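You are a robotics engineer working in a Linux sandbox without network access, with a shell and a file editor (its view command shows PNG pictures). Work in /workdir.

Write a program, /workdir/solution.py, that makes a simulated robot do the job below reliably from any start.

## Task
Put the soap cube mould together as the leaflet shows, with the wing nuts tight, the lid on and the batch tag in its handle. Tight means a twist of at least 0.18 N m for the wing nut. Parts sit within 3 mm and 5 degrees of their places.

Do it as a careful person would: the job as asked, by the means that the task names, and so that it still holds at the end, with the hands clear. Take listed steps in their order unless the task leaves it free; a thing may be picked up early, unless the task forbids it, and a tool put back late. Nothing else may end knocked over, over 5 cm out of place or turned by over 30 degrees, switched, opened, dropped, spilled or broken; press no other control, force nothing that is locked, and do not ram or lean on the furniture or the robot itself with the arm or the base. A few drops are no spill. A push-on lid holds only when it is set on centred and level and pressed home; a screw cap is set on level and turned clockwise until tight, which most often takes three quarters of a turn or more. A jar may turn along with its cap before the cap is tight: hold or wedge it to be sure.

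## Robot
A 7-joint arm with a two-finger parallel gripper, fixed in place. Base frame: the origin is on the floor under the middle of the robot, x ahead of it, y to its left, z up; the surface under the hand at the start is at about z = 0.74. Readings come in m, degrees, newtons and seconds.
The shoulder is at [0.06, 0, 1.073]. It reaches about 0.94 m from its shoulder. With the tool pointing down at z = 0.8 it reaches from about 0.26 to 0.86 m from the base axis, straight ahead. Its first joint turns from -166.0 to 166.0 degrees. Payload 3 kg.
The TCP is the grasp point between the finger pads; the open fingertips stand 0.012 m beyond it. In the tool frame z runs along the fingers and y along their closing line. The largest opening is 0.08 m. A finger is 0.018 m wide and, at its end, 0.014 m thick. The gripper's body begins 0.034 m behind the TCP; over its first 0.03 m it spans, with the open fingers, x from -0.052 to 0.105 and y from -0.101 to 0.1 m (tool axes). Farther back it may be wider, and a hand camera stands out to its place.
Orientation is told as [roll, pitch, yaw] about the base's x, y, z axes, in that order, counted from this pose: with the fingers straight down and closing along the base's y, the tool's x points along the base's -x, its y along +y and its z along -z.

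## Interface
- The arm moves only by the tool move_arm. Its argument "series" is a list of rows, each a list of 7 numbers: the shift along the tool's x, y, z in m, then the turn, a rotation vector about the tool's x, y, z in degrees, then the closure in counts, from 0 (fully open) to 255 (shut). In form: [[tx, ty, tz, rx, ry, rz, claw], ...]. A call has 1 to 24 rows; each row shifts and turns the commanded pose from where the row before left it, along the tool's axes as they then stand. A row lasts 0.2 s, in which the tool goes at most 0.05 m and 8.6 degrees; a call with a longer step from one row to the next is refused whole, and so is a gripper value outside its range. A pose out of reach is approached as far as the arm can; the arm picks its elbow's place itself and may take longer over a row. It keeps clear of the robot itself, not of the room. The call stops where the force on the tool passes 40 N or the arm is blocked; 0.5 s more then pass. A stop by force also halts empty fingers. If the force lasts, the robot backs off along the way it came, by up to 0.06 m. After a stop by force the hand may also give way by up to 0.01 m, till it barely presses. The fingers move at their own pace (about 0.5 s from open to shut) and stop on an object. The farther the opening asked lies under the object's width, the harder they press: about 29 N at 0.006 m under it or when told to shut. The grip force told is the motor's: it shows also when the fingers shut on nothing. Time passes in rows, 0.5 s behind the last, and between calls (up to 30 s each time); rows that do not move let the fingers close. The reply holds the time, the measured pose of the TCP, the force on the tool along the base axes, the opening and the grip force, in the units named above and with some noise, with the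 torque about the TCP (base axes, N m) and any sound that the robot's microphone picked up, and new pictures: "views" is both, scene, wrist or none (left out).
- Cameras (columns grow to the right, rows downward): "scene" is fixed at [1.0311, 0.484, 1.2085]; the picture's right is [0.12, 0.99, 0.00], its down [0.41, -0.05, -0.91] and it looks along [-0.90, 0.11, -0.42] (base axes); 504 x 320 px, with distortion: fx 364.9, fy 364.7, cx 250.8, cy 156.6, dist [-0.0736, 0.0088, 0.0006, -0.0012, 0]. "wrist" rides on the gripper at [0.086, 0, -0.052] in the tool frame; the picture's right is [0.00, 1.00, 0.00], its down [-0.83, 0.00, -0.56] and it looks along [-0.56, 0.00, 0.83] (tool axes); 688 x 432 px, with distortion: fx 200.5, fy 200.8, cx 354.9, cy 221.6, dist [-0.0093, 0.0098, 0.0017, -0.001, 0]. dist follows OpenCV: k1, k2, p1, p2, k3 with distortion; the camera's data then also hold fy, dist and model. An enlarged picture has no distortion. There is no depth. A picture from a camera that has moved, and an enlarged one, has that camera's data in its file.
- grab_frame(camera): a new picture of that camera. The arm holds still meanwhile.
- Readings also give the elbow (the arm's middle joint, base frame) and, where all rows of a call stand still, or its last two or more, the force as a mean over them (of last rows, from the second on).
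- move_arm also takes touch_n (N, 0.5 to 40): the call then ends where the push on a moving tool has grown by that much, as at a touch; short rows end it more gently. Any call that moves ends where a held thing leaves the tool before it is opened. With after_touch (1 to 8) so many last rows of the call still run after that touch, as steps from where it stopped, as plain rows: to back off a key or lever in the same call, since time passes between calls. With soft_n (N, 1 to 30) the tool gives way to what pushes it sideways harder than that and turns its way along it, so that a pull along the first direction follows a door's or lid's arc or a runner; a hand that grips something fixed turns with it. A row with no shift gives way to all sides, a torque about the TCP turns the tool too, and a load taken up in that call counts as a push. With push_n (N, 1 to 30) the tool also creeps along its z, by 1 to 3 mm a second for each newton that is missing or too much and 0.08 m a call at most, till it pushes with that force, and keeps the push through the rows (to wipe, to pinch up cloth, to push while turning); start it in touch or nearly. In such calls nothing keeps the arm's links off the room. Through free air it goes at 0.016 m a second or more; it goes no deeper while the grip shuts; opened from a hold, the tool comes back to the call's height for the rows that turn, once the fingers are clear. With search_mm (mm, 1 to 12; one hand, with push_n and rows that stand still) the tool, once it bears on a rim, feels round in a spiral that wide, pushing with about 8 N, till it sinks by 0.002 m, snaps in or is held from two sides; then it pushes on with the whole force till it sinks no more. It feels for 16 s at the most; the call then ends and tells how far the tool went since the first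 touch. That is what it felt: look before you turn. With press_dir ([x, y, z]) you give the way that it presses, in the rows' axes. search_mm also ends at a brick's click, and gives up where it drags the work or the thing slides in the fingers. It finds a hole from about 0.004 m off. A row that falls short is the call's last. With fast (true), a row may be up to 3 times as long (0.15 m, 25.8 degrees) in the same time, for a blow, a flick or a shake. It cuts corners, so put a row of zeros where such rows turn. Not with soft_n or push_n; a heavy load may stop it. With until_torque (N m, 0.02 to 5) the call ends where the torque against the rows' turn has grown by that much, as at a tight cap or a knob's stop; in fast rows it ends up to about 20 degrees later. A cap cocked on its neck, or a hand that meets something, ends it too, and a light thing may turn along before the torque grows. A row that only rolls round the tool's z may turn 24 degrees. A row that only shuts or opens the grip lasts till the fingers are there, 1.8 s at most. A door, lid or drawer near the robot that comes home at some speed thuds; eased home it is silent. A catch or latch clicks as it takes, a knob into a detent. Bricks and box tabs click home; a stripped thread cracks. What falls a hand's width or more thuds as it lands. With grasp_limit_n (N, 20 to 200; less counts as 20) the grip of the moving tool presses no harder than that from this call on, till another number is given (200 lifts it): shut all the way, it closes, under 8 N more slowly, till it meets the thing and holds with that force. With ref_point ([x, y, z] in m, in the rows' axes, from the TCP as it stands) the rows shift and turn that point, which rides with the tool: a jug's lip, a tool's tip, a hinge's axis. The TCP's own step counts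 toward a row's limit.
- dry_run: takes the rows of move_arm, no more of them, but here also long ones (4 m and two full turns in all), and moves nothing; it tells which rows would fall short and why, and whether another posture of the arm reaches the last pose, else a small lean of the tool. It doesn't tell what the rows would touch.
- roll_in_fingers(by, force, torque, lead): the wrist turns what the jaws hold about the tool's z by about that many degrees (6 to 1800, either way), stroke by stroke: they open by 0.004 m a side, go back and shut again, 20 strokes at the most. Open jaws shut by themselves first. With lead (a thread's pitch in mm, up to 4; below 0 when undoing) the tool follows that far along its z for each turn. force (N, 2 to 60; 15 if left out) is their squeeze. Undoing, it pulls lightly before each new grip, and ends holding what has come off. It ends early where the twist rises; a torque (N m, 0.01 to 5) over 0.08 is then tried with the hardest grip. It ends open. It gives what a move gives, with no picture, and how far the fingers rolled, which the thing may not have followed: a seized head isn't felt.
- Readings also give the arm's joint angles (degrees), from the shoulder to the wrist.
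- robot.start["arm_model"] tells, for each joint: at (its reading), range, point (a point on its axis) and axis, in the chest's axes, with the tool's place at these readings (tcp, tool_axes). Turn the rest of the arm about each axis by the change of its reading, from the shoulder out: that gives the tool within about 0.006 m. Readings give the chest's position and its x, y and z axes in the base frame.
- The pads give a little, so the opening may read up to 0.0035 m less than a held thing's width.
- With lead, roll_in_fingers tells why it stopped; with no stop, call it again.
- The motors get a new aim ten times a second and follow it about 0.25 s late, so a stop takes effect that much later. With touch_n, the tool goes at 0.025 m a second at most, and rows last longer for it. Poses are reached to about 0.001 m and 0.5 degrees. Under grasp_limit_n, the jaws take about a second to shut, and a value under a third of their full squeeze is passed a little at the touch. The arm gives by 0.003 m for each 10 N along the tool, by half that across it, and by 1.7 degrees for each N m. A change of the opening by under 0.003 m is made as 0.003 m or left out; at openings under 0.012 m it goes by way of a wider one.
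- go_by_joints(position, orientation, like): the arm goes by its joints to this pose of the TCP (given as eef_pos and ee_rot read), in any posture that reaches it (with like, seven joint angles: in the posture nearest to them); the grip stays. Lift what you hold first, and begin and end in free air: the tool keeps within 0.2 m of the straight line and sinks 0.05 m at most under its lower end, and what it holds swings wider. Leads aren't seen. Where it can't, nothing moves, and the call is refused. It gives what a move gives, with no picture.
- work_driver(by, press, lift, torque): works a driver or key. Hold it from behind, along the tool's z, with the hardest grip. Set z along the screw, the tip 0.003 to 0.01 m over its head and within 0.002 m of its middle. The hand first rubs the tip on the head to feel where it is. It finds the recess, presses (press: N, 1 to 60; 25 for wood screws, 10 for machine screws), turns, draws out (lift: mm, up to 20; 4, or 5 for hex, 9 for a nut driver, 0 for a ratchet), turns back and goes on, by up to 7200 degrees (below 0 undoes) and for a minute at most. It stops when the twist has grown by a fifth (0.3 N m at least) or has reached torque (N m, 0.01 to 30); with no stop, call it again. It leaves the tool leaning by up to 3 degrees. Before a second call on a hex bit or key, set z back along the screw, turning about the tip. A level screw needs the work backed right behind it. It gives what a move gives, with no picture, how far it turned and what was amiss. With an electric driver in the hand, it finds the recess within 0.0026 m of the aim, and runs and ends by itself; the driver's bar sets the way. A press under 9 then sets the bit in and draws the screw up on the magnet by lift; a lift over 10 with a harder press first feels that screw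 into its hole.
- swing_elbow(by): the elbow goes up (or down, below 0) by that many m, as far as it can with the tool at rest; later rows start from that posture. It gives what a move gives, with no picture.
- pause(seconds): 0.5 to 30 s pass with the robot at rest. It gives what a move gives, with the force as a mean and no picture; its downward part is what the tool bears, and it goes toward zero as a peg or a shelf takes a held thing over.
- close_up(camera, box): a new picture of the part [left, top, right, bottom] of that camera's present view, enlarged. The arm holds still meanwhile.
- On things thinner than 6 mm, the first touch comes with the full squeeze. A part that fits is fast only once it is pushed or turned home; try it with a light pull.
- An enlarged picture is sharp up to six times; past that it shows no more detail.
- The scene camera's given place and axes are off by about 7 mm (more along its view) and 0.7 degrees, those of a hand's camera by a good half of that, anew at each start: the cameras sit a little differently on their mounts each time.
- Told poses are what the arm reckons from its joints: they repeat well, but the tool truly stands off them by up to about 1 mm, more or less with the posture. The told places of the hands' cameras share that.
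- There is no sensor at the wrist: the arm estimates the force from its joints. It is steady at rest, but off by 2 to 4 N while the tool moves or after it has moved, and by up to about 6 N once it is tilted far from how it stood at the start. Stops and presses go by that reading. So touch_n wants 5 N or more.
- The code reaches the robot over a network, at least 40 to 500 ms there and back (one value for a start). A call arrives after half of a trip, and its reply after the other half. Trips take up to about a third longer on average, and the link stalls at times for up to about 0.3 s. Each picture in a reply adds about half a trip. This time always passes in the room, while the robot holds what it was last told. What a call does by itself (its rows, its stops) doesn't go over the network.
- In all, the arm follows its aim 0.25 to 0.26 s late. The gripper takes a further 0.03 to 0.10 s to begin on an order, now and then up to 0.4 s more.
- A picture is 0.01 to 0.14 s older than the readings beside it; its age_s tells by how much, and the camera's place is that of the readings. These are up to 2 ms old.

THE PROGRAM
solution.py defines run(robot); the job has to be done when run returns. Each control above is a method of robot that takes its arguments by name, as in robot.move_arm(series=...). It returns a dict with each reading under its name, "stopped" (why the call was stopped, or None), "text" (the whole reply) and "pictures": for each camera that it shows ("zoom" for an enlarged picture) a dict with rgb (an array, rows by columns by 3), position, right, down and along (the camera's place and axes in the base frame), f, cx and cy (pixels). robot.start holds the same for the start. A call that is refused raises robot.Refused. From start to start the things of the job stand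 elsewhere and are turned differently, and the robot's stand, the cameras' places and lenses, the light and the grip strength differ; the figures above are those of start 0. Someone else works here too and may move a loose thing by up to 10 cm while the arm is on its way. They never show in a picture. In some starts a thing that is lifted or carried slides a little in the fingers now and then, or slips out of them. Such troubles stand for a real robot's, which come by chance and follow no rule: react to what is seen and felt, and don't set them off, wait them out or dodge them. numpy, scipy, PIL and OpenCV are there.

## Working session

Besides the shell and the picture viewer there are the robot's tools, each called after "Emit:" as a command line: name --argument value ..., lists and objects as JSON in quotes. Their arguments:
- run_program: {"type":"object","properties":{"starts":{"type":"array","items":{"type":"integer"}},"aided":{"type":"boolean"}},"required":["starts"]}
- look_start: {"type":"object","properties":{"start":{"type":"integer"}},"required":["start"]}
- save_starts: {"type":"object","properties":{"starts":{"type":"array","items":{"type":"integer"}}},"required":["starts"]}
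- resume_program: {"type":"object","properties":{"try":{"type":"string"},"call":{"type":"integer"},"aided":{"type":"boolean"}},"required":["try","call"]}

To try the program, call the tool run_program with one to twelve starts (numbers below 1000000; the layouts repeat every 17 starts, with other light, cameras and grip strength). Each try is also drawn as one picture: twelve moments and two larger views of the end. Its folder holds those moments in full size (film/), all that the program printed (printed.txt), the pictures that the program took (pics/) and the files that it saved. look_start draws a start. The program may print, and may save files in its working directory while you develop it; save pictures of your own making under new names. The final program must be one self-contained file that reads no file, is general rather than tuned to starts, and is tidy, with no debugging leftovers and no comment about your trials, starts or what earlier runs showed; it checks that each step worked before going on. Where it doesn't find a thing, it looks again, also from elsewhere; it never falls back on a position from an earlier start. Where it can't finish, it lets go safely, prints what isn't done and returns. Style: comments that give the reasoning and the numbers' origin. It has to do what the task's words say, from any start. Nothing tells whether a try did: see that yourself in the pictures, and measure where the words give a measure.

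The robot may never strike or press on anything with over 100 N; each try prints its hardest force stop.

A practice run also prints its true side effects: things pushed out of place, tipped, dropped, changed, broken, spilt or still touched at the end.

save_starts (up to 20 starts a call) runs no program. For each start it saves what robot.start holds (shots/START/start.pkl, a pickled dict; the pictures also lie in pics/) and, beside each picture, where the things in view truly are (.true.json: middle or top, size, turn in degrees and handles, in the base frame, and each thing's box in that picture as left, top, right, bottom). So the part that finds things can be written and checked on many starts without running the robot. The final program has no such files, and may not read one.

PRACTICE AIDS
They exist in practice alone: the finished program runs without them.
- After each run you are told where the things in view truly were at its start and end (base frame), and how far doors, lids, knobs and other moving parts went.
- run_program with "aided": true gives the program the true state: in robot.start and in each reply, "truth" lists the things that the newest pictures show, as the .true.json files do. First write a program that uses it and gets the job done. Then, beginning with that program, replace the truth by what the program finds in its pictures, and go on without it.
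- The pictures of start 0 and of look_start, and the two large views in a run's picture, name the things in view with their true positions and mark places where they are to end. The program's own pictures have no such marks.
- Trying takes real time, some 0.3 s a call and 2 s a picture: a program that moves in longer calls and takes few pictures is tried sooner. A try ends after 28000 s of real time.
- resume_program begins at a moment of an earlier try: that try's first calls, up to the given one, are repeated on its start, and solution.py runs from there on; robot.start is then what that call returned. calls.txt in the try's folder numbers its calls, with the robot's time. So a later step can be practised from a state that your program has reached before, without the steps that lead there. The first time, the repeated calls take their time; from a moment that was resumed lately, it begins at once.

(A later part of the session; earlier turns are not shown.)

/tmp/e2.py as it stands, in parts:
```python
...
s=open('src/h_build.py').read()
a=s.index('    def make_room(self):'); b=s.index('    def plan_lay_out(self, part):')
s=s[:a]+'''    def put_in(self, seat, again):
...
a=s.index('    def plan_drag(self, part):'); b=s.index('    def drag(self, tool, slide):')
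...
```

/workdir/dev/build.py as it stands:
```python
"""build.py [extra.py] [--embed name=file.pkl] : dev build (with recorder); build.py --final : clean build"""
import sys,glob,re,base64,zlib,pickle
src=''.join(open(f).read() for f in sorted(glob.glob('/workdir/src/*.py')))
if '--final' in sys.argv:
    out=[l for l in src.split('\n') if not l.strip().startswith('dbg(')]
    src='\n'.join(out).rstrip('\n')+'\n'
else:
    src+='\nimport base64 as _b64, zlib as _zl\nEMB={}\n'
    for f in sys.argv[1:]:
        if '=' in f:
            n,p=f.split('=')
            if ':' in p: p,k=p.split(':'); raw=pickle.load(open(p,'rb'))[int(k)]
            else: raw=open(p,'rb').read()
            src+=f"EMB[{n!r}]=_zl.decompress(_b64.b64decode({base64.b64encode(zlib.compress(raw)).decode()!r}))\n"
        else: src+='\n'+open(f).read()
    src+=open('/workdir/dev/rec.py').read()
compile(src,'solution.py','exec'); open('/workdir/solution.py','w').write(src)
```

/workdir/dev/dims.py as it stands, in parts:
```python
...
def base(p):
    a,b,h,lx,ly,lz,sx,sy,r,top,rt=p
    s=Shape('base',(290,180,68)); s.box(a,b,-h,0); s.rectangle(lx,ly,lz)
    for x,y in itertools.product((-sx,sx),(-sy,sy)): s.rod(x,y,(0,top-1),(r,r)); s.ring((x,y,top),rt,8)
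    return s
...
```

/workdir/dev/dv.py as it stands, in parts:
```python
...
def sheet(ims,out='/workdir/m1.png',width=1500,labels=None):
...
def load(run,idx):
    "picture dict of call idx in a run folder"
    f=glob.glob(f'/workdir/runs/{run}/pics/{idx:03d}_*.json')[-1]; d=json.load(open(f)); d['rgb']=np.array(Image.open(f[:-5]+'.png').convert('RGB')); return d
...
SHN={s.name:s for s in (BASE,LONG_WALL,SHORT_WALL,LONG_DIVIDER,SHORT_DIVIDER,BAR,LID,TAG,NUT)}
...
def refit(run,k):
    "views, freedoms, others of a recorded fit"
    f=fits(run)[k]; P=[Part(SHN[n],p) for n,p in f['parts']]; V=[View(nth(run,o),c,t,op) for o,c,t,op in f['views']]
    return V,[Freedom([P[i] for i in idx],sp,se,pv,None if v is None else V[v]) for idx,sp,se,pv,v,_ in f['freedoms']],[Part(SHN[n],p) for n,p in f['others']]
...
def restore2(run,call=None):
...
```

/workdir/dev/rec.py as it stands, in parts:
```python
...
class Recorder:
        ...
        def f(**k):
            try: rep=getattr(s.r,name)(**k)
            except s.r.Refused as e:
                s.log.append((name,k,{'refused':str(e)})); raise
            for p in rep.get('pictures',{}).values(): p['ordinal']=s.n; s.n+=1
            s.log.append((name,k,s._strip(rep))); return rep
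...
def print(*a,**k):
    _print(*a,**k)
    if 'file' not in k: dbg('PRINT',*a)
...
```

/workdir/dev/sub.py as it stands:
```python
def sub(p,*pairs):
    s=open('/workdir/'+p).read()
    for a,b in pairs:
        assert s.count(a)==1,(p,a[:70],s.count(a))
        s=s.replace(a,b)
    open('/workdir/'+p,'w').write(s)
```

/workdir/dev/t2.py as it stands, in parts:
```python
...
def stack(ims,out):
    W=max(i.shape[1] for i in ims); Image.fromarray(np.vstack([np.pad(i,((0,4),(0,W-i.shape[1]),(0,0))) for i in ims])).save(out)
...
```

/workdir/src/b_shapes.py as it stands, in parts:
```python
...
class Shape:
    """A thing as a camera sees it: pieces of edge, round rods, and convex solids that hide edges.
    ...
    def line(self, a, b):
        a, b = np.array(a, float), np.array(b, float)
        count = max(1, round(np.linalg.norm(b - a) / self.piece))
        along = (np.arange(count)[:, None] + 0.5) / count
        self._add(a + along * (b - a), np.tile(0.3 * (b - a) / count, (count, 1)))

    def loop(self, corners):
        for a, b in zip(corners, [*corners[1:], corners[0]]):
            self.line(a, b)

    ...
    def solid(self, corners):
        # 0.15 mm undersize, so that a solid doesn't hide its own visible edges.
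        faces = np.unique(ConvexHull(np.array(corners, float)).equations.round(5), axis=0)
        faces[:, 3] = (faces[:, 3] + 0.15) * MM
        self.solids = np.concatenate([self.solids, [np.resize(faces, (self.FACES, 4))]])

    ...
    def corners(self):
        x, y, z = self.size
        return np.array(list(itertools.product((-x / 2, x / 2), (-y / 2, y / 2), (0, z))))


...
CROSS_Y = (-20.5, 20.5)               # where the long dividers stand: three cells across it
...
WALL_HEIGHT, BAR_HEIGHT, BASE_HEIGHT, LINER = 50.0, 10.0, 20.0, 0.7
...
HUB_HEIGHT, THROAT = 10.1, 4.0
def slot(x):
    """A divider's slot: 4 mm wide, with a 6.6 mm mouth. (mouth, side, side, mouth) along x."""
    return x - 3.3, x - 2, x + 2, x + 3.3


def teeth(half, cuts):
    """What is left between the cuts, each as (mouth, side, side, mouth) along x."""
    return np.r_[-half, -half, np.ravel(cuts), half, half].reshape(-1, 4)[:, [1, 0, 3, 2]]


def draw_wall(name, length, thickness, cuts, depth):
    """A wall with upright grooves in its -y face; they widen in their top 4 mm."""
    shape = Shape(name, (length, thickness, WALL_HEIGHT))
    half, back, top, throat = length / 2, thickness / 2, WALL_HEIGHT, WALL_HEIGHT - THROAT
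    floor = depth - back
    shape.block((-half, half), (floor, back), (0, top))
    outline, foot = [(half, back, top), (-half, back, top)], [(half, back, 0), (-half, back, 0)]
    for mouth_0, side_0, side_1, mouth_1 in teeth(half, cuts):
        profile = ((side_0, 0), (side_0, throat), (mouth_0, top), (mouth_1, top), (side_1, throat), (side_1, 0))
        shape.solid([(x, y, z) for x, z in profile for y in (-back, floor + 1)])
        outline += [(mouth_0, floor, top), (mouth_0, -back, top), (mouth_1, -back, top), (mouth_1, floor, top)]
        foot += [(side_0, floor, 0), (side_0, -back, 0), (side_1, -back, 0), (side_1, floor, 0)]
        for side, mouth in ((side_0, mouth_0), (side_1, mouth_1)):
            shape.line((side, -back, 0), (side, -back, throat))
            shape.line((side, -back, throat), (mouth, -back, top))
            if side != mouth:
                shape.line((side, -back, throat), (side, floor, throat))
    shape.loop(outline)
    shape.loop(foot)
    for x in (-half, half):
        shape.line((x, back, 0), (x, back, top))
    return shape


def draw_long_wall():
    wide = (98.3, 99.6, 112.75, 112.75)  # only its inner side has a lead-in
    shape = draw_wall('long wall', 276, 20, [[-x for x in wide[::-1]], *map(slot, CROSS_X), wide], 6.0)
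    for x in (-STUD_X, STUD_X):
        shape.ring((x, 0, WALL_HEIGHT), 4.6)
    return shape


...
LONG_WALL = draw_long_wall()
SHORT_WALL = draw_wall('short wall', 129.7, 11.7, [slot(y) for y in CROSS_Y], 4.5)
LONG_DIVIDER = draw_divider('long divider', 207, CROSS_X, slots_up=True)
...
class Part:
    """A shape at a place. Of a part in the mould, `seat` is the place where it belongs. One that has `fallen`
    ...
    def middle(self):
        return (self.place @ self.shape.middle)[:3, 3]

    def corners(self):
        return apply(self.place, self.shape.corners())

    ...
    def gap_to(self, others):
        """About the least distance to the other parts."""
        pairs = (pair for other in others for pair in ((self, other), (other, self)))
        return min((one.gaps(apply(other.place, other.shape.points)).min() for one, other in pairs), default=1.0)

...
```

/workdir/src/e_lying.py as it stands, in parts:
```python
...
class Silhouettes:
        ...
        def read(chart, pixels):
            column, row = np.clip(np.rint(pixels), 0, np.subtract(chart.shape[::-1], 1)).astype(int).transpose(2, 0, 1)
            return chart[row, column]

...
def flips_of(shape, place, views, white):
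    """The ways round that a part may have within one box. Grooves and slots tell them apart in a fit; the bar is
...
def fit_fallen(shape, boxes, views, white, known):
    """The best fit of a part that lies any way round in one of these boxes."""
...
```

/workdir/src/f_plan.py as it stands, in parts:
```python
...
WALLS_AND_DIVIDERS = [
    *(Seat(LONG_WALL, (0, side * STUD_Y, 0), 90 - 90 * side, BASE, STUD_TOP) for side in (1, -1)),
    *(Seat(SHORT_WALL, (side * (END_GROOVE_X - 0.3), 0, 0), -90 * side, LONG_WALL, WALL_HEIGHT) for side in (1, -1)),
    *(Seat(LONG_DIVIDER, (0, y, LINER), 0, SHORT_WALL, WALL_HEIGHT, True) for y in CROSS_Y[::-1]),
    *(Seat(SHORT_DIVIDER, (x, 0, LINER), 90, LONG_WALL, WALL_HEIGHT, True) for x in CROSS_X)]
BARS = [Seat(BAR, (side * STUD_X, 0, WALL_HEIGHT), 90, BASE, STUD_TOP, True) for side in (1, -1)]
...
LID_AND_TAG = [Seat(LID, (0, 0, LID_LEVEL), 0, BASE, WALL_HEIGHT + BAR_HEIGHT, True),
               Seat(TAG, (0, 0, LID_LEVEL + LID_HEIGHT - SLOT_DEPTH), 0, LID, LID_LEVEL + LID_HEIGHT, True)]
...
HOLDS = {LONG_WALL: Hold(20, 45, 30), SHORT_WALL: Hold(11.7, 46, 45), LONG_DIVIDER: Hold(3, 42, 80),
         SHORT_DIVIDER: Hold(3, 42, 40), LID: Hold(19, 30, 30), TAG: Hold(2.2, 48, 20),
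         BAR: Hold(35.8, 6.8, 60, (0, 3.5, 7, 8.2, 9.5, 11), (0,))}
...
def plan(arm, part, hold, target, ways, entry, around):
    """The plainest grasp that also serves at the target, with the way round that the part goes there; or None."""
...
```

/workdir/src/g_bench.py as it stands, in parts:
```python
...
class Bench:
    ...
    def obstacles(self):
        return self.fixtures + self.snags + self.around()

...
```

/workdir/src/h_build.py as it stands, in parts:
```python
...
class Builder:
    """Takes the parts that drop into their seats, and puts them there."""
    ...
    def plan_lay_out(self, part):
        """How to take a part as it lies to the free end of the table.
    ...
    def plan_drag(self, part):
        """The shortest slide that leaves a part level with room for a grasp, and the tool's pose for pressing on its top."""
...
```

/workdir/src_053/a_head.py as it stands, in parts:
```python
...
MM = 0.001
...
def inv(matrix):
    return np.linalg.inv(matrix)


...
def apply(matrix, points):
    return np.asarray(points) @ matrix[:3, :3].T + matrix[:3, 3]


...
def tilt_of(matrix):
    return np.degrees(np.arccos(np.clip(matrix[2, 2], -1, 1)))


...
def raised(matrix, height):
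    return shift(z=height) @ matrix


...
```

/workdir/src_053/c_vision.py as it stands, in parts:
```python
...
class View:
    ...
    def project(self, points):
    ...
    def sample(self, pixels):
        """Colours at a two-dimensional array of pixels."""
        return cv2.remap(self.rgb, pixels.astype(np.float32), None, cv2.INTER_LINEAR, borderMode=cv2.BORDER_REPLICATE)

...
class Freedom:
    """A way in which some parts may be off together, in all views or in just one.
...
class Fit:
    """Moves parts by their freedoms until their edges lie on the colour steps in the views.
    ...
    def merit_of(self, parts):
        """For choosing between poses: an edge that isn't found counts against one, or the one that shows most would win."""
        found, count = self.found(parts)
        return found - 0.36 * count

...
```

```bash
cd /workdir && cat > dev/t50.py <<'EOF'
# offline plans for the fallen parts collected in 053 (and the cached 049/050 ones via t47)
exec(open('/workdir/dev/dv.py').read())
def dbg(*a): 
    if '====' in a[0]: print(' ',a[0][6:],*[round(float(x)) if isinstance(x,float) else np.round(x) if isinstance(x,np.ndarray) else x for x in a[2:]],end=' ')
for d in sorted(glob.glob('/workdir/runs/053*'))[int(sys.argv[1])::2]:
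    run=os.path.basename(d); arm,bench,L=restore2(run); B=Builder(arm,bench)
    for e in pickle.load(open(d+'/coll.pkl','rb')):
        if not e['fallen'] or e['support']<.6: continue
        sh=SHN[e['name']]; part=Part(sh,e['place'],fallen=True); bench.loose=[Part(SHN[n],p,fallen=f) for n,p,f in e['loose']]
        part=Part(sh,raised(part.place,-min(0,part.gap_to(bench.fixtures[:2]))),fallen=True)
        seat=next(s for s in [*WALLS_AND_DIVIDERS,*BARS,*LID_AND_TAG][::-1] if s.shape is sh); t0=time.time()
        print(run[9:],e['call'],sh.name,'tilt %.0f'%tilt_of(part.place),(apply(inv(bench.base),part.middle())*1e3).round(),end=' ')
        pl=plan(arm,part,HOLDS[sh],bench.base@seat.place,seat.ways,seat.entry,bench.obstacles())
        if pl: g=pl[0]; print('DIRECT',round(g.along*1e3),g.pitch,g.roll,round(g.height*1e3),end=' ')
        elif not (B.plan_lay_out(part) or B.plan_drag(part)): print('NONE',end=' ')
        print('%.0fs'%(time.time()-t0),flush=True)
EOF
timeout 560 python3 dev/t50.py 0 > /tmp/o0 2>&1 & cd /workdir; timeout 560 python3 dev/t50.py 1 > /tmp/o1 2>&1; wait; cat /tmp/o0 /tmp/o1 | sed 's/  */ /g; s/\. / /g; s/\.\]/]/g' | cut -c1-150
```

```text
0 107 long divider tilt 75 [296 20 1] lay out on face True stays True grasp 55 4 -6 15 yaw -179 4s
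0 307 batch tag tilt 105 [ 374 -210 -13] lay out on face True stays True grasp 0 0 0 15 yaw 180 4s
11 133 long divider tilt 7 [296 41 2] DIRECT 16 4 0 42 0s
11 152 long divider tilt 82 [296 58 -7] drag by [14 8 0] lean 0 yaw 90 at [-41 2 15] 8s
11 241 short divider tilt 7 [269 -64 3] DIRECT 0 0 0 42 0s
11 260 short divider tilt 6 [265 -64 3] DIRECT 0 0 0 42 0s
11 281 batch tag tilt 6 [ 371 -181 5] DIRECT 0 0 0 48 0s
11 299 batch tag tilt 27 [ 371 -188 9] DIRECT 0 0 0 48 0s
11 318 batch tag tilt 101 [ 370 -202 -11] lay out on face True stays True grasp 0 0 0 15 yaw -180 3s
4 251 short divider tilt 105 [200 -67 -6] drag by [ -1 -40 0] lean 0 yaw 150 at [ 0 -3 15] 12s
4 307 short divider tilt 8 [265 -65 3] DIRECT 0 0 0 42 0s
4 326 short divider tilt 8 [269 -65 2] DIRECT 0 0 0 42 0s
4 388 batch tag tilt 15 [ 387 -183 13] DIRECT 0 0 0 48 0s
7 109 long divider tilt 63 [294 19 9] drag by [-10 6 0] lean 12 yaw -135 at [-4 2 18] 9s
7 129 long divider tilt 66 [294 52 -9] NONE 12s
7 178 short divider tilt 4 [266 -66 10] DIRECT 0 0 0 42 0s
7 196 short divider tilt 6 [265 -67 3] DIRECT 0 0 0 42 0s
7 215 short divider tilt 90 [240 -70 -5] lay out on face True stays True grasp 0 0 0 15 yaw 84 3s
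7 236 batch tag tilt 11 [ 376 -179 12] DIRECT 0 0 0 48 0s
10 145 long divider tilt 67 [298 17 2] drag by [ 6 10 0] lean 24 yaw -150 at [-3 4 17] 9s
10 267 batch tag tilt 11 [ 372 -183 12] DIRECT 0 0 0 48 0s
10 286 batch tag tilt 107 [ 388 -162 -11] drag by [ 3 12 0] lean 0 yaw 90 at [-0 -4 14] 8s
2 126 long divider tilt 93 [294 59 -2] drag by [-21 -34 0] lean 24 yaw -135 at [39 -3 18] 9s
2 235 batch tag tilt 5 [ 371 -178 6] DIRECT 0 0 0 48 0s
2 253 batch tag tilt 105 [ 374 -158 -11] drag by [36 18 0] lean 0 yaw 75 at [ 0 -3 14] 11s
6 84 long divider tilt 12 [295 37 4] DIRECT 32 4 0 42 0s
6 144 long divider tilt 11 [295 33 4] DIRECT -16 -4 2 42 0s
6 162 long divider tilt 91 [297 18 -4] lay out on face True stays True grasp 55 8 -2 15 yaw 180 3s
9 92 short wall tilt 90 [434 -62 -10] lay out on face True stays True grasp 0 0 0 15 yaw 42 3s
9 112 long divider tilt 10 [295 37 2] DIRECT 0 0 0 42 0s
9 131 long divider tilt 77 [294 19 2] lay out on face True stays True grasp 0 0 -2 15 yaw 135 3s
9 151 long divider tilt 10 [295 77 3] DIRECT 0 0 0 42 0s
9 190 long divider tilt 10 [296 76 3] DIRECT 0 0 0 42 0s
9 308 short divider tilt 6 [226 -80 9] DIRECT 24 0 0 42 0s
9 326 short divider tilt 10 [223 -83 10] DIRECT -32 0 0 42 0s
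9 388 batch tag tilt 10 [ 371 -180 7] DIRECT 0 0 0 48 0s
```

```bash
cd /workdir && grep -n "measured\|lay out" runs/052_start3/dbg.txt | cut -c1-175; grep -n "measured short wall\|measured long wall" runs/053*/dbg.txt runs/052_start{1,2,12}/dbg.txt| cut -c1-190
```

```text
15:[100|106]   measured long wall near [-209.52  469.16  773.8 ] at [-144.43  426.97  732.42] tilt 100.04 yaw 0.04 fallen True 0.66
16:[110|154]   measured long wall near [ 39.42 703.6  795.03] at [ 39.46 703.69 794.34] tilt 0.02 yaw 0.21 fallen True 0.87
62:[230|222]   measured short wall near [269.11 655.94 789.29] at [267.98 656.36 788.51] tilt 67.54 yaw 104.24 fallen True 0.87
67:[248|234]   measured short wall near [277.82 617.59 788.51] at [277.69 637.41 783.62] tilt 70.62 yaw 88.84 fallen True 0.85
72:[265|258]   measured short wall near [276.88 597.41 783.62] at [276.8  632.37 781.56] tilt 76.6 yaw 88.75 fallen True 0.79
73:[265|258] ===== lay out short wall on face True stays True grasp 53 16 -4 16.8 yaw 91
77:[303|299]   measured short wall near [275.96 631.68 786.83] at [276.77 632.36 781.59] tilt 76.25 yaw 88.76 fallen True 0.78
83:[320|323]   measured short wall near [275.9  592.37 781.59] at [275.35 629.23 777.09] tilt 93.08 yaw -91.19 fallen True 0.9
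88:[338|335]   measured short wall near [274.52 589.23 777.09] at [274.84 603.79 776.86] tilt 93.19 yaw -91.21 fallen True 0.89
89:[338|335] ===== lay out short wall on face True stays True grasp -42 0 0 14.3 yaw 89
93:[373|380]   measured short wall near [274.82 603.91 778.43] at [274.72 603.8  776.96] tilt 92.37 yaw -91.19 fallen True 0.86
99:[391|404]   measured short wall near [234.73 604.63 776.96] at [274.94 603.28 777.03] tilt 88.18 yaw -92.24 fallen True 0.84
100:[391|404] ===== lay out short wall on face True stays True grasp 53 4 6 14.3 yaw -92
107:[421|416]   measured short wall near [610.65 436.41 751.76] at [611.57 404.94 746.08] tilt 90.19 yaw -179.77 fallen True 0.92
108:[421|416] ===== lay out short wall on face True stays True grasp 0 0 0 14.3 yaw 0
116:[451|428]   measured short wall near [610.65 436.41 751.76] at [612.25 403.35 746.79] tilt 84.01 yaw -177.71 fallen True 0.93
117:[451|428] ===== lay out short wall on face True stays True grasp 0 0 0 14.3 yaw 2
124:[481|440]   measured short wall near [610.65 436.41 751.76] at [612.52 406.12 749.07] tilt 90.25 yaw -179.95 fallen True 0.92
runs/053_start10/dbg.txt:11:[71|87]   measured short wall near [555.35 657.61 773.87] at [552.69 658.37 775.66] tilt 0.0 yaw 88.3 fallen False 0.85
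runs/053_start10/dbg.txt:15:[92|139]   measured short wall near [552.69 658.37 775.66] at [554.07 659.1  775.4 ] tilt 0.0 yaw 87.95 fallen False 0.87
runs/053_start10/dbg.txt:19:[112|191]   measured short wall near [554.07 659.1  775.4 ] at [555.73 660.38 775.1 ] tilt 0.0 yaw 87.29 fallen False 0.85
runs/053_start11/dbg.txt:11:[72|87]   measured short wall near [602.55 553.41 771.82] at [600.21 557.41 773.14] tilt 0.0 yaw 87.43 fallen False 0.81
runs/053_start11/dbg.txt:15:[92|139]   measured short wall near [600.21 557.41 773.14] at [600.92 556.38 773.27] tilt 0.0 yaw 86.85 fallen False 0.84
runs/053_start11/dbg.txt:19:[113|191]   measured short wall near [600.92 556.38 773.27] at [600.64 556.09 773.06] tilt 0.0 yaw 88.18 fallen False 0.83
runs/053_start2/dbg.txt:11:[75|87]   measured short wall near [583.47 646.18 774.12] at [583.07 646.32 775.19] tilt 0.0 yaw 89.2 fallen False 0.84
runs/053_start4/dbg.txt:11:[72|87]   measured short wall near [516.68 543.71 774.83] at [515.06 543.28 775.48] tilt 0.0 yaw 88.21 fallen False 0.89
runs/053_start4/dbg.txt:15:[93|139]   measured short wall near [515.06 543.28 775.48] at [514.88 543.12 775.6 ] tilt 0.0 yaw 88.25 fallen False 0.89
runs/053_start4/dbg.txt:19:[113|191]   measured short wall near [514.88 543.12 775.6 ] at [514.9  542.57 775.46] tilt 0.0 yaw 87.41 fallen False 0.89
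runs/053_start9/dbg.txt:11:[72|87]   measured short wall near [649.4  270.31 775.39] at [650.97 271.72 775.57] tilt 0.0 yaw 45.13 fallen False 0.84
runs/053_start9/dbg.txt:15:[92|113]   measured short wall near [650.97 271.72 775.57] at [675.04 248.63 759.69] tilt 90.45 yaw -138.19 fallen True 0.8
runs/052_start1/dbg.txt:31:[129|121]   measured long wall near [110.02 521.09 793.54] at [110.18 521.47 793.2 ] tilt 9.36 yaw -128.36 fallen True 0.88
runs/052_start1/dbg.txt:51:[195|199]   measured short wall near [560.14 557.56 774.62] at [615.77 639.76 748.48] tilt 104.71 yaw -90.2 fallen True 0.32
runs/052_start1/dbg.txt:52:[205|247]   measured short wall near [366.02 591.53 781.8 ] at [366.19 592.   780.69] tilt 6.56 yaw -90.14 fallen True 0.79
runs/052_start2/dbg.txt:15:[99|106]   measured long wall near [-142.06  580.65  774.55] at [ -7.59 684.82 779.75] tilt 57.88 yaw 178.32 fallen True 0.52
runs/052_start2/dbg.txt:16:[109|154]   measured long wall near [ -3.21 681.77 790.87] at [ -5.38 681.22 792.44] tilt 3.19 yaw -0.75 fallen True 0.83
runs/052_start2/dbg.txt:81:[249|248]   measured short wall near [583.48 641.75 774.66] at [582.71 641.32 775.64] tilt 0.0 yaw 88.22 fallen False 0.83
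runs/052_start2/dbg.txt:89:[293|317]   measured short wall near [397.36 674.34 776.51] at [396.48 674.05 775.73] tilt 19.86 yaw 91.72 fallen True 0.88
runs/052_start2/dbg.txt:97:[345|389]   measured short wall near [398.35 674.87 774.4 ] at [398.4  674.76 770.11] tilt 68.06 yaw 88.57 fallen True 0.91
runs/052_start2/dbg.txt:103:[363|401]   measured short wall near [396.65 604.78 770.11] at [394.07 605.73 770.31] tilt 85.08 yaw 89.02 fallen True 0.9
runs/052_start2/dbg.txt:111:[393|413]   measured short wall near [676.94 486.35 752.46] at [675.98 456.38 746.91] tilt 90.43 yaw -0.19 fallen True 0.82
runs/052_start12/dbg.txt:15:[98|106]   measured long wall near [-150.1   420.57  774.33] at [-81.06 378.09 746.27] tilt 102.18 yaw 179.61 fallen True 0.43
runs/052_start12/dbg.txt:16:[108|154]   measured long wall near [102.38 623.64 783.83] at [103.56 620.38 794.61] tilt 0.16 yaw -0.73 fallen True 0.87
runs/052_start12/dbg.txt:31:[155|232]   measured long wall near [-150.19  420.61  774.15] at [-82.49 377.75 746.33] tilt 98.6 yaw 179.76 fallen True 0.43
runs/052_start12/dbg.txt:32:[165|280]   measured long wall near [208.17 707.74 769.59] at [209.07 708.75 741.43] tilt 77.81 yaw 0.11 fallen True 0.39
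runs/052_start12/dbg.txt:33:[175|328]   measured long wall near [216.41 620.45 769.53] at [215.24 707.26 769.47] tilt 109.86 yaw 0.08 fallen True 0.53
runs/052_start12/dbg.txt:35:[204|394]   measured long wall near [-150.11  420.53  774.13] at [-75.32 377.31 744.63] tilt 82.15 yaw -0.03 fallen True 0.44
runs/052_start12/dbg.txt:36:[214|442]   measured long wall near [208.14 708.23 769.77] at [218.36 705.41 755.28] tilt 85.66 yaw 0.58 fallen True 0.4
runs/052_start12/dbg.txt:37:[224|490]   measured long wall near [216.41 620.45 769.53] at [215.18 707.27 769.32] tilt 70.43 yaw 179.98 fallen True 0.54
runs/052_start12/dbg.txt:150:[380|620]   measured long wall near [-151.13  420.52  774.03] at [-151.18  421.04  774.71] tilt 0.0 yaw 4.08 fallen False 0.84
runs/052_start12/dbg.txt:151:[390|668]   measured long wall near [212.14 706.08 774.12] at [215.1  705.89 752.58] tilt 82.07 yaw 0.93 fallen True 0.35
runs/052_start12/dbg.txt:152:[400|716]   measured long wall near [216.76 621.14 769.53] at [215.65 707.69 768.97] tilt 109.99 yaw 0.09 fallen True 0.51
runs/052_start12/dbg.txt:154:[429|782]   measured long wall near [-151.01  420.53  774.27] at [-45.25 377.29 731.63] tilt 98.86 yaw -0.04 fallen True 0.49
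runs/052_start12/dbg.txt:155:[439|830]   measured long wall near [223.48 707.8  770.71] at [224.23 707.3  747.28] tilt 97.75 yaw 179.86 fallen True 0.34
runs/052_start12/dbg.txt:156:[449|878]   measured long wall near [216.76 621.14 769.53] at [215.78 707.92 769.21] tilt 110.35 yaw 0.1 fallen True 0.53
```

```bash
cd /workdir && cat > /tmp/t.py <<'EOF'
exec(open('/workdir/dev/dv.py').read())
ims=[]
for run,c,k in (('052_start3',421,416),('052_start3',451,428),('052_start3',481,440),('052_start3',338,335),('052_start2',393,413)):
    arm,bench,L=restore2(run,c); V,F,O=refit(run,k); box=F[0].parts[0].place; sh=F[0].parts[0].shape
    spread=np.r_[np.full(3, 0.004), np.degrees(0.004 / sh.radii)]; res=[]
    for place in flips_of(sh,box,V,bench.white):
        for search in ((0.008, 0.003, 0.003, 0, 0, 0), None, None):
            fit = Fit(V, [Freedom([Part(sh, place)], spread, search, place @ sh.middle)], O); place=fit.place
        res.append((fit.merit_of(fit.parts),fit))
    print(run,c,[(round(m,1),round(f.support,2),'grooves '+('up' if f.place[2,1]<0 else 'down'),'top y%+.0f'%f.place[1,2]) for m,f in res])
    if c in (421,451):
        for v in V:
            p=v.project(Part(sh,fit.place).corners()); lo=np.maximum(p.min(0)-12,0).astype(int); hi=(p.max(0)+12).astype(int)
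            ims.append(cv2.resize(np.clip(v.rgb[lo[1]:hi[1],lo[0]:hi[0]]*1.15,0,255).astype(np.uint8),None,fx=1.8,fy=1.8,interpolation=cv2.INTER_CUBIC))
sheet(ims,width=1300)
EOF
python3 /tmp/t.py
```

```text
052_start3 421 [(np.float64(120.9), np.float64(0.91), 'grooves down', 'top y-1'), (np.float64(79.2), np.float64(0.59), 'grooves up', 'top y-1'), (np.float64(83.7), np.float64(0.61), 'grooves up', 'top y+1'), (np.float64(124.1), np.float64(0.92), 'grooves down', 'top y+1')]
052_start3 451 [(np.float64(138.0), np.float64(0.92), 'grooves down', 'top y-1'), (np.float64(91.1), np.float64(0.61), 'grooves up', 'top y-1'), (np.float64(89.5), np.float64(0.61), 'grooves up', 'top y+1'), (np.float64(134.9), np.float64(0.91), 'grooves down', 'top y+1')]
052_start3 481 [(np.float64(124.2), np.float64(0.92), 'grooves down', 'top y+1'), (np.float64(84.1), np.float64(0.61), 'grooves up', 'top y+1'), (np.float64(80.1), np.float64(0.6), 'grooves up', 'top y-1'), (np.float64(118.8), np.float64(0.9), 'grooves down', 'top y-1')]
052_start3 338 [(np.float64(66.6), np.float64(0.89), 'grooves down', 'top y+0'), (np.float64(32.2), np.float64(0.5), 'grooves up', 'top y+0'), (np.float64(35.4), np.float64(0.52), 'grooves up', 'top y-0'), (np.float64(67.9), np.float64(0.9), 'grooves down', 'top y-0')]
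052_start2 393 [(np.float64(115.3), np.float64(0.81), 'grooves down', 'top y+1'), (np.float64(72.8), np.float64(0.56), 'grooves up', 'top y+1'), (np.float64(72.5), np.float64(0.55), 'grooves up', 'top y-1'), (np.float64(115.7), np.float64(0.81), 'grooves down', 'top y-1')]
```

View /workdir/m1.png

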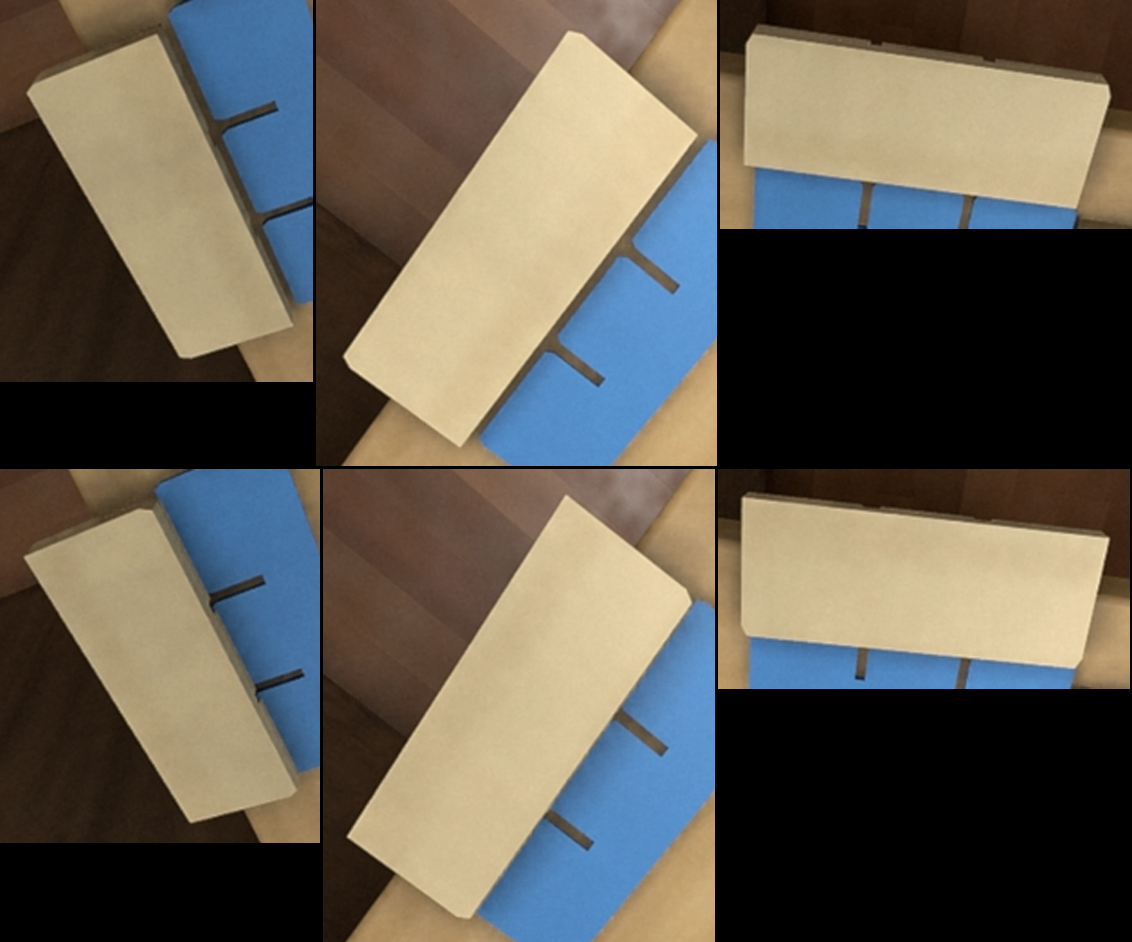

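```bash
cd /workdir && cat > /tmp/t.py <<'EOF'
exec(open('/workdir/dev/dv.py').read())
run,c,k='052_start3',421,416
arm,bench,L=restore2(run,c); V,F,O=refit(run,k); box=F[0].parts[0].place; sh=SHORT_WALL
fit=fit_fallen(sh,[box],V,bench.white,O); ims=[]
for v in V[1:]:
  for s in (-1,1):
    x,z=np.meshgrid(s*np.arange(56,68,.05),np.arange(10,-2,-.05)); P=apply(fit.place,np.stack([x,0*x+5.85,z],-1)*MM)
    im=np.clip(v.sample(v.project(P))*1.1,0,255).astype(np.uint8); im[::20,::4]=(255,0,0); im[::4,::20]=(255,0,0); ims.append(im)
sheet(ims)
EOF
python3 /tmp/t.py
```

```text
(no output)
```

View /workdir/m1.png

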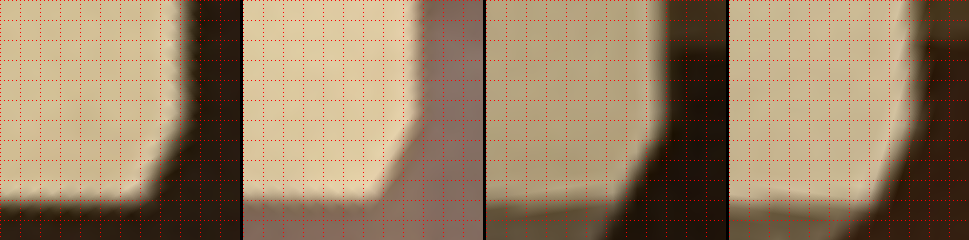

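```bash
cd /workdir && grep -c "bevel" src/b_shapes.py; cat > /tmp/e3.py <<'EOF'
exec(open('/workdir/dev/sub.py').read())
s=open('src/b_shapes.py').read()
a=s.index('def draw_wall('); b=s.index('def draw_long_wall')
s=s[:a]+'''def draw_wall(name, length, thickness, cuts, depth, bevel=0.0):
    """A wall with upright grooves in its -y face; they widen in their top 4 mm. Its ends may be bevelled in their last 4 mm."""
    shape = Shape(name, (length, thickness, WALL_HEIGHT))
    half, back, top, throat = length / 2, thickness / 2, WALL_HEIGHT, WALL_HEIGHT - THROAT
    floor = depth - back

    def flank(side, mouth):
        """The corners (x, z) of an end or of a groove's side, from the foot up."""
        heel = np.clip(side, bevel - half, half - bevel)
        return [(heel, 0), *[(side, THROAT)] * int(heel != side), *[(side, throat)] * int(mouth != side), (mouth, top)]

    def piece(flanks, ys, face):
        shape.solid([(x, y, z) for corners in flanks for x, z in corners for y in ys])
        for corners in flanks:
            for (x0, z0), (x1, z1) in zip(corners, corners[1:]):
                shape.line((x0, face, z0), (x1, face, z1))

    piece([flank(x, x) for x in (-half, half)], (floor, back), back)
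    outline, foot = [(half, back, top), (-half, back, top)], [(half - bevel, back, 0), (bevel - half, back, 0)]
    for mouth_0, side_0, side_1, mouth_1 in teeth(half, cuts):
        flanks = flank(side_0, mouth_0), flank(side_1, mouth_1)
        piece(flanks, (-back, floor + 1), -back)
        for corners, end, z in ((outline, -1, top), (foot, 0, 0)):
            corners += [(flanks[k][end][0], y, z) for k, y in ((0, floor), (0, -back), (1, -back), (1, floor))]
        for side, mouth in ((side_0, mouth_0), (side_1, mouth_1)):
            if side != mouth:
                shape.line((side, -back, throat), (side, floor, throat))
    shape.loop(outline)
    shape.loop(foot)
    return shape


'''+s[b:]
s=s.replace("[slot(y) for y in CROSS_Y], 4.5)","[slot(y) for y in CROSS_Y], 4.5, bevel=2.0)")
open('src/b_shapes.py','w').write(s)
EOF
grep -q "bevel" src/b_shapes.py || python3 /tmp/e3.py; cat > /tmp/t.py <<'EOF'
exec(open('/workdir/dev/dv.py').read())
print(len(LONG_WALL.points),len(SHORT_WALL.points))
for run,c,k in (('052_start3',421,416),('052_start3',451,428),('052_start3',481,440),('052_start3',338,335),('052_start2',393,413)):
    arm,bench,L=restore2(run,c); V,F,O=refit(run,k); box=F[0].parts[0].place; sh=F[0].parts[0].shape
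    spread=np.r_[np.full(3, 0.004), np.degrees(0.004 / sh.radii)]; res=[]
    for place in flips_of(sh,box,V,bench.white):
        for search in ((0.008, 0.003, 0.003, 0, 0, 0), None, None):
            fit = Fit(V, [Freedom([Part(sh, place)], spread, search, place @ sh.middle)], O); place=fit.place
        res.append((fit.merit_of(fit.parts),fit))
    print(run,c,[(round(float(m),1),round(float(f.support),2),'top %+.0f %+.0f'%tuple(f.place[:2,2])) for m,f in res if f.place[2,1]>0])
EOF
python3 /tmp/t.py
```

```text
0
352 159
052_start3 421 [(119.3, 0.9, 'top +0 -1'), (130.7, 0.94, 'top -0 +1')]
052_start3 451 [(141.6, 0.93, 'top +0 -1'), (130.0, 0.89, 'top -0 +1')]
052_start3 481 [(130.8, 0.94, 'top -0 +1'), (116.9, 0.88, 'top +0 -1')]
052_start3 338 [(67.1, 0.88, 'top -1 +0'), (74.2, 0.94, 'top +1 -0')]
052_start2 393 [(110.0, 0.78, 'top +0 +1'), (122.8, 0.83, 'top -0 -1')]
```

```bash
cd /workdir && python3 dev/build.py && rm -rf src_054 && cp -r src src_054 && python3 - <<'EOF'
import ast,builtins
src=open('/workdir/solution.py').read(); t=ast.parse(src)
ns={}; exec(compile(src,'s','exec'),ns)
import symtable
def walk(tb):
    for s in tb.get_symbols():
        if s.is_global() and s.is_referenced() and s.get_name() not in ns and not hasattr(builtins,s.get_name()): print('undefined',s.get_name(),'in',tb.get_name())
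    for c in tb.get_children(): walk(c)
walk(symtable.symtable(src,'s','exec'))
attrs={n.attr for n in ast.walk(t) if isinstance(n,ast.Attribute) and isinstance(n.value,ast.Name) and n.value.id in('arm','bench','self')}
known={n.name for n in ast.walk(t) if isinstance(n,ast.FunctionDef)}|{n.attr for n in ast.walk(t) if isinstance(n,ast.Attribute) and isinstance(n.ctx,ast.Store)}|{n.id for n in ast.walk(t) if isinstance(n,ast.Name) and isinstance(n.ctx,ast.Store)}
print(attrs-known)
EOF
cat dev/rep.py
```

```text
undefined y in top
undefined plate in top
undefined side in top
undefined i in top
undefined j in top
undefined matrix in top
undefined shape in top
set()
"rep.py RUNPREFIX: short report on each try of a batch"
import sys,glob,re
for d in sorted(glob.glob(f'/workdir/runs/{sys.argv[1]}*'),key=lambda d:int(d.split('start')[-1])):
    T=open(d+'/dbg.txt').read().split('\n'); s=int(d.split('start')[-1]); steps=[]
    for l in T:
        if '=====' in l: steps.append([''.join(w[0] for w in l.split('=====')[1].split('grasp')[0].split('[')[0].split()),0])
        elif '  down ' in l: steps[-1][1]+=1
    print(s,f'L{s%17}',' '.join(f'{a}{b or ""}' for a,b in steps))
    for l in T:
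        if 'PRINT' in l or 'Error' in l or ('stopped:' in l and not re.search('changed by as much|torque grew',l)): print('    ',l[:150])
```

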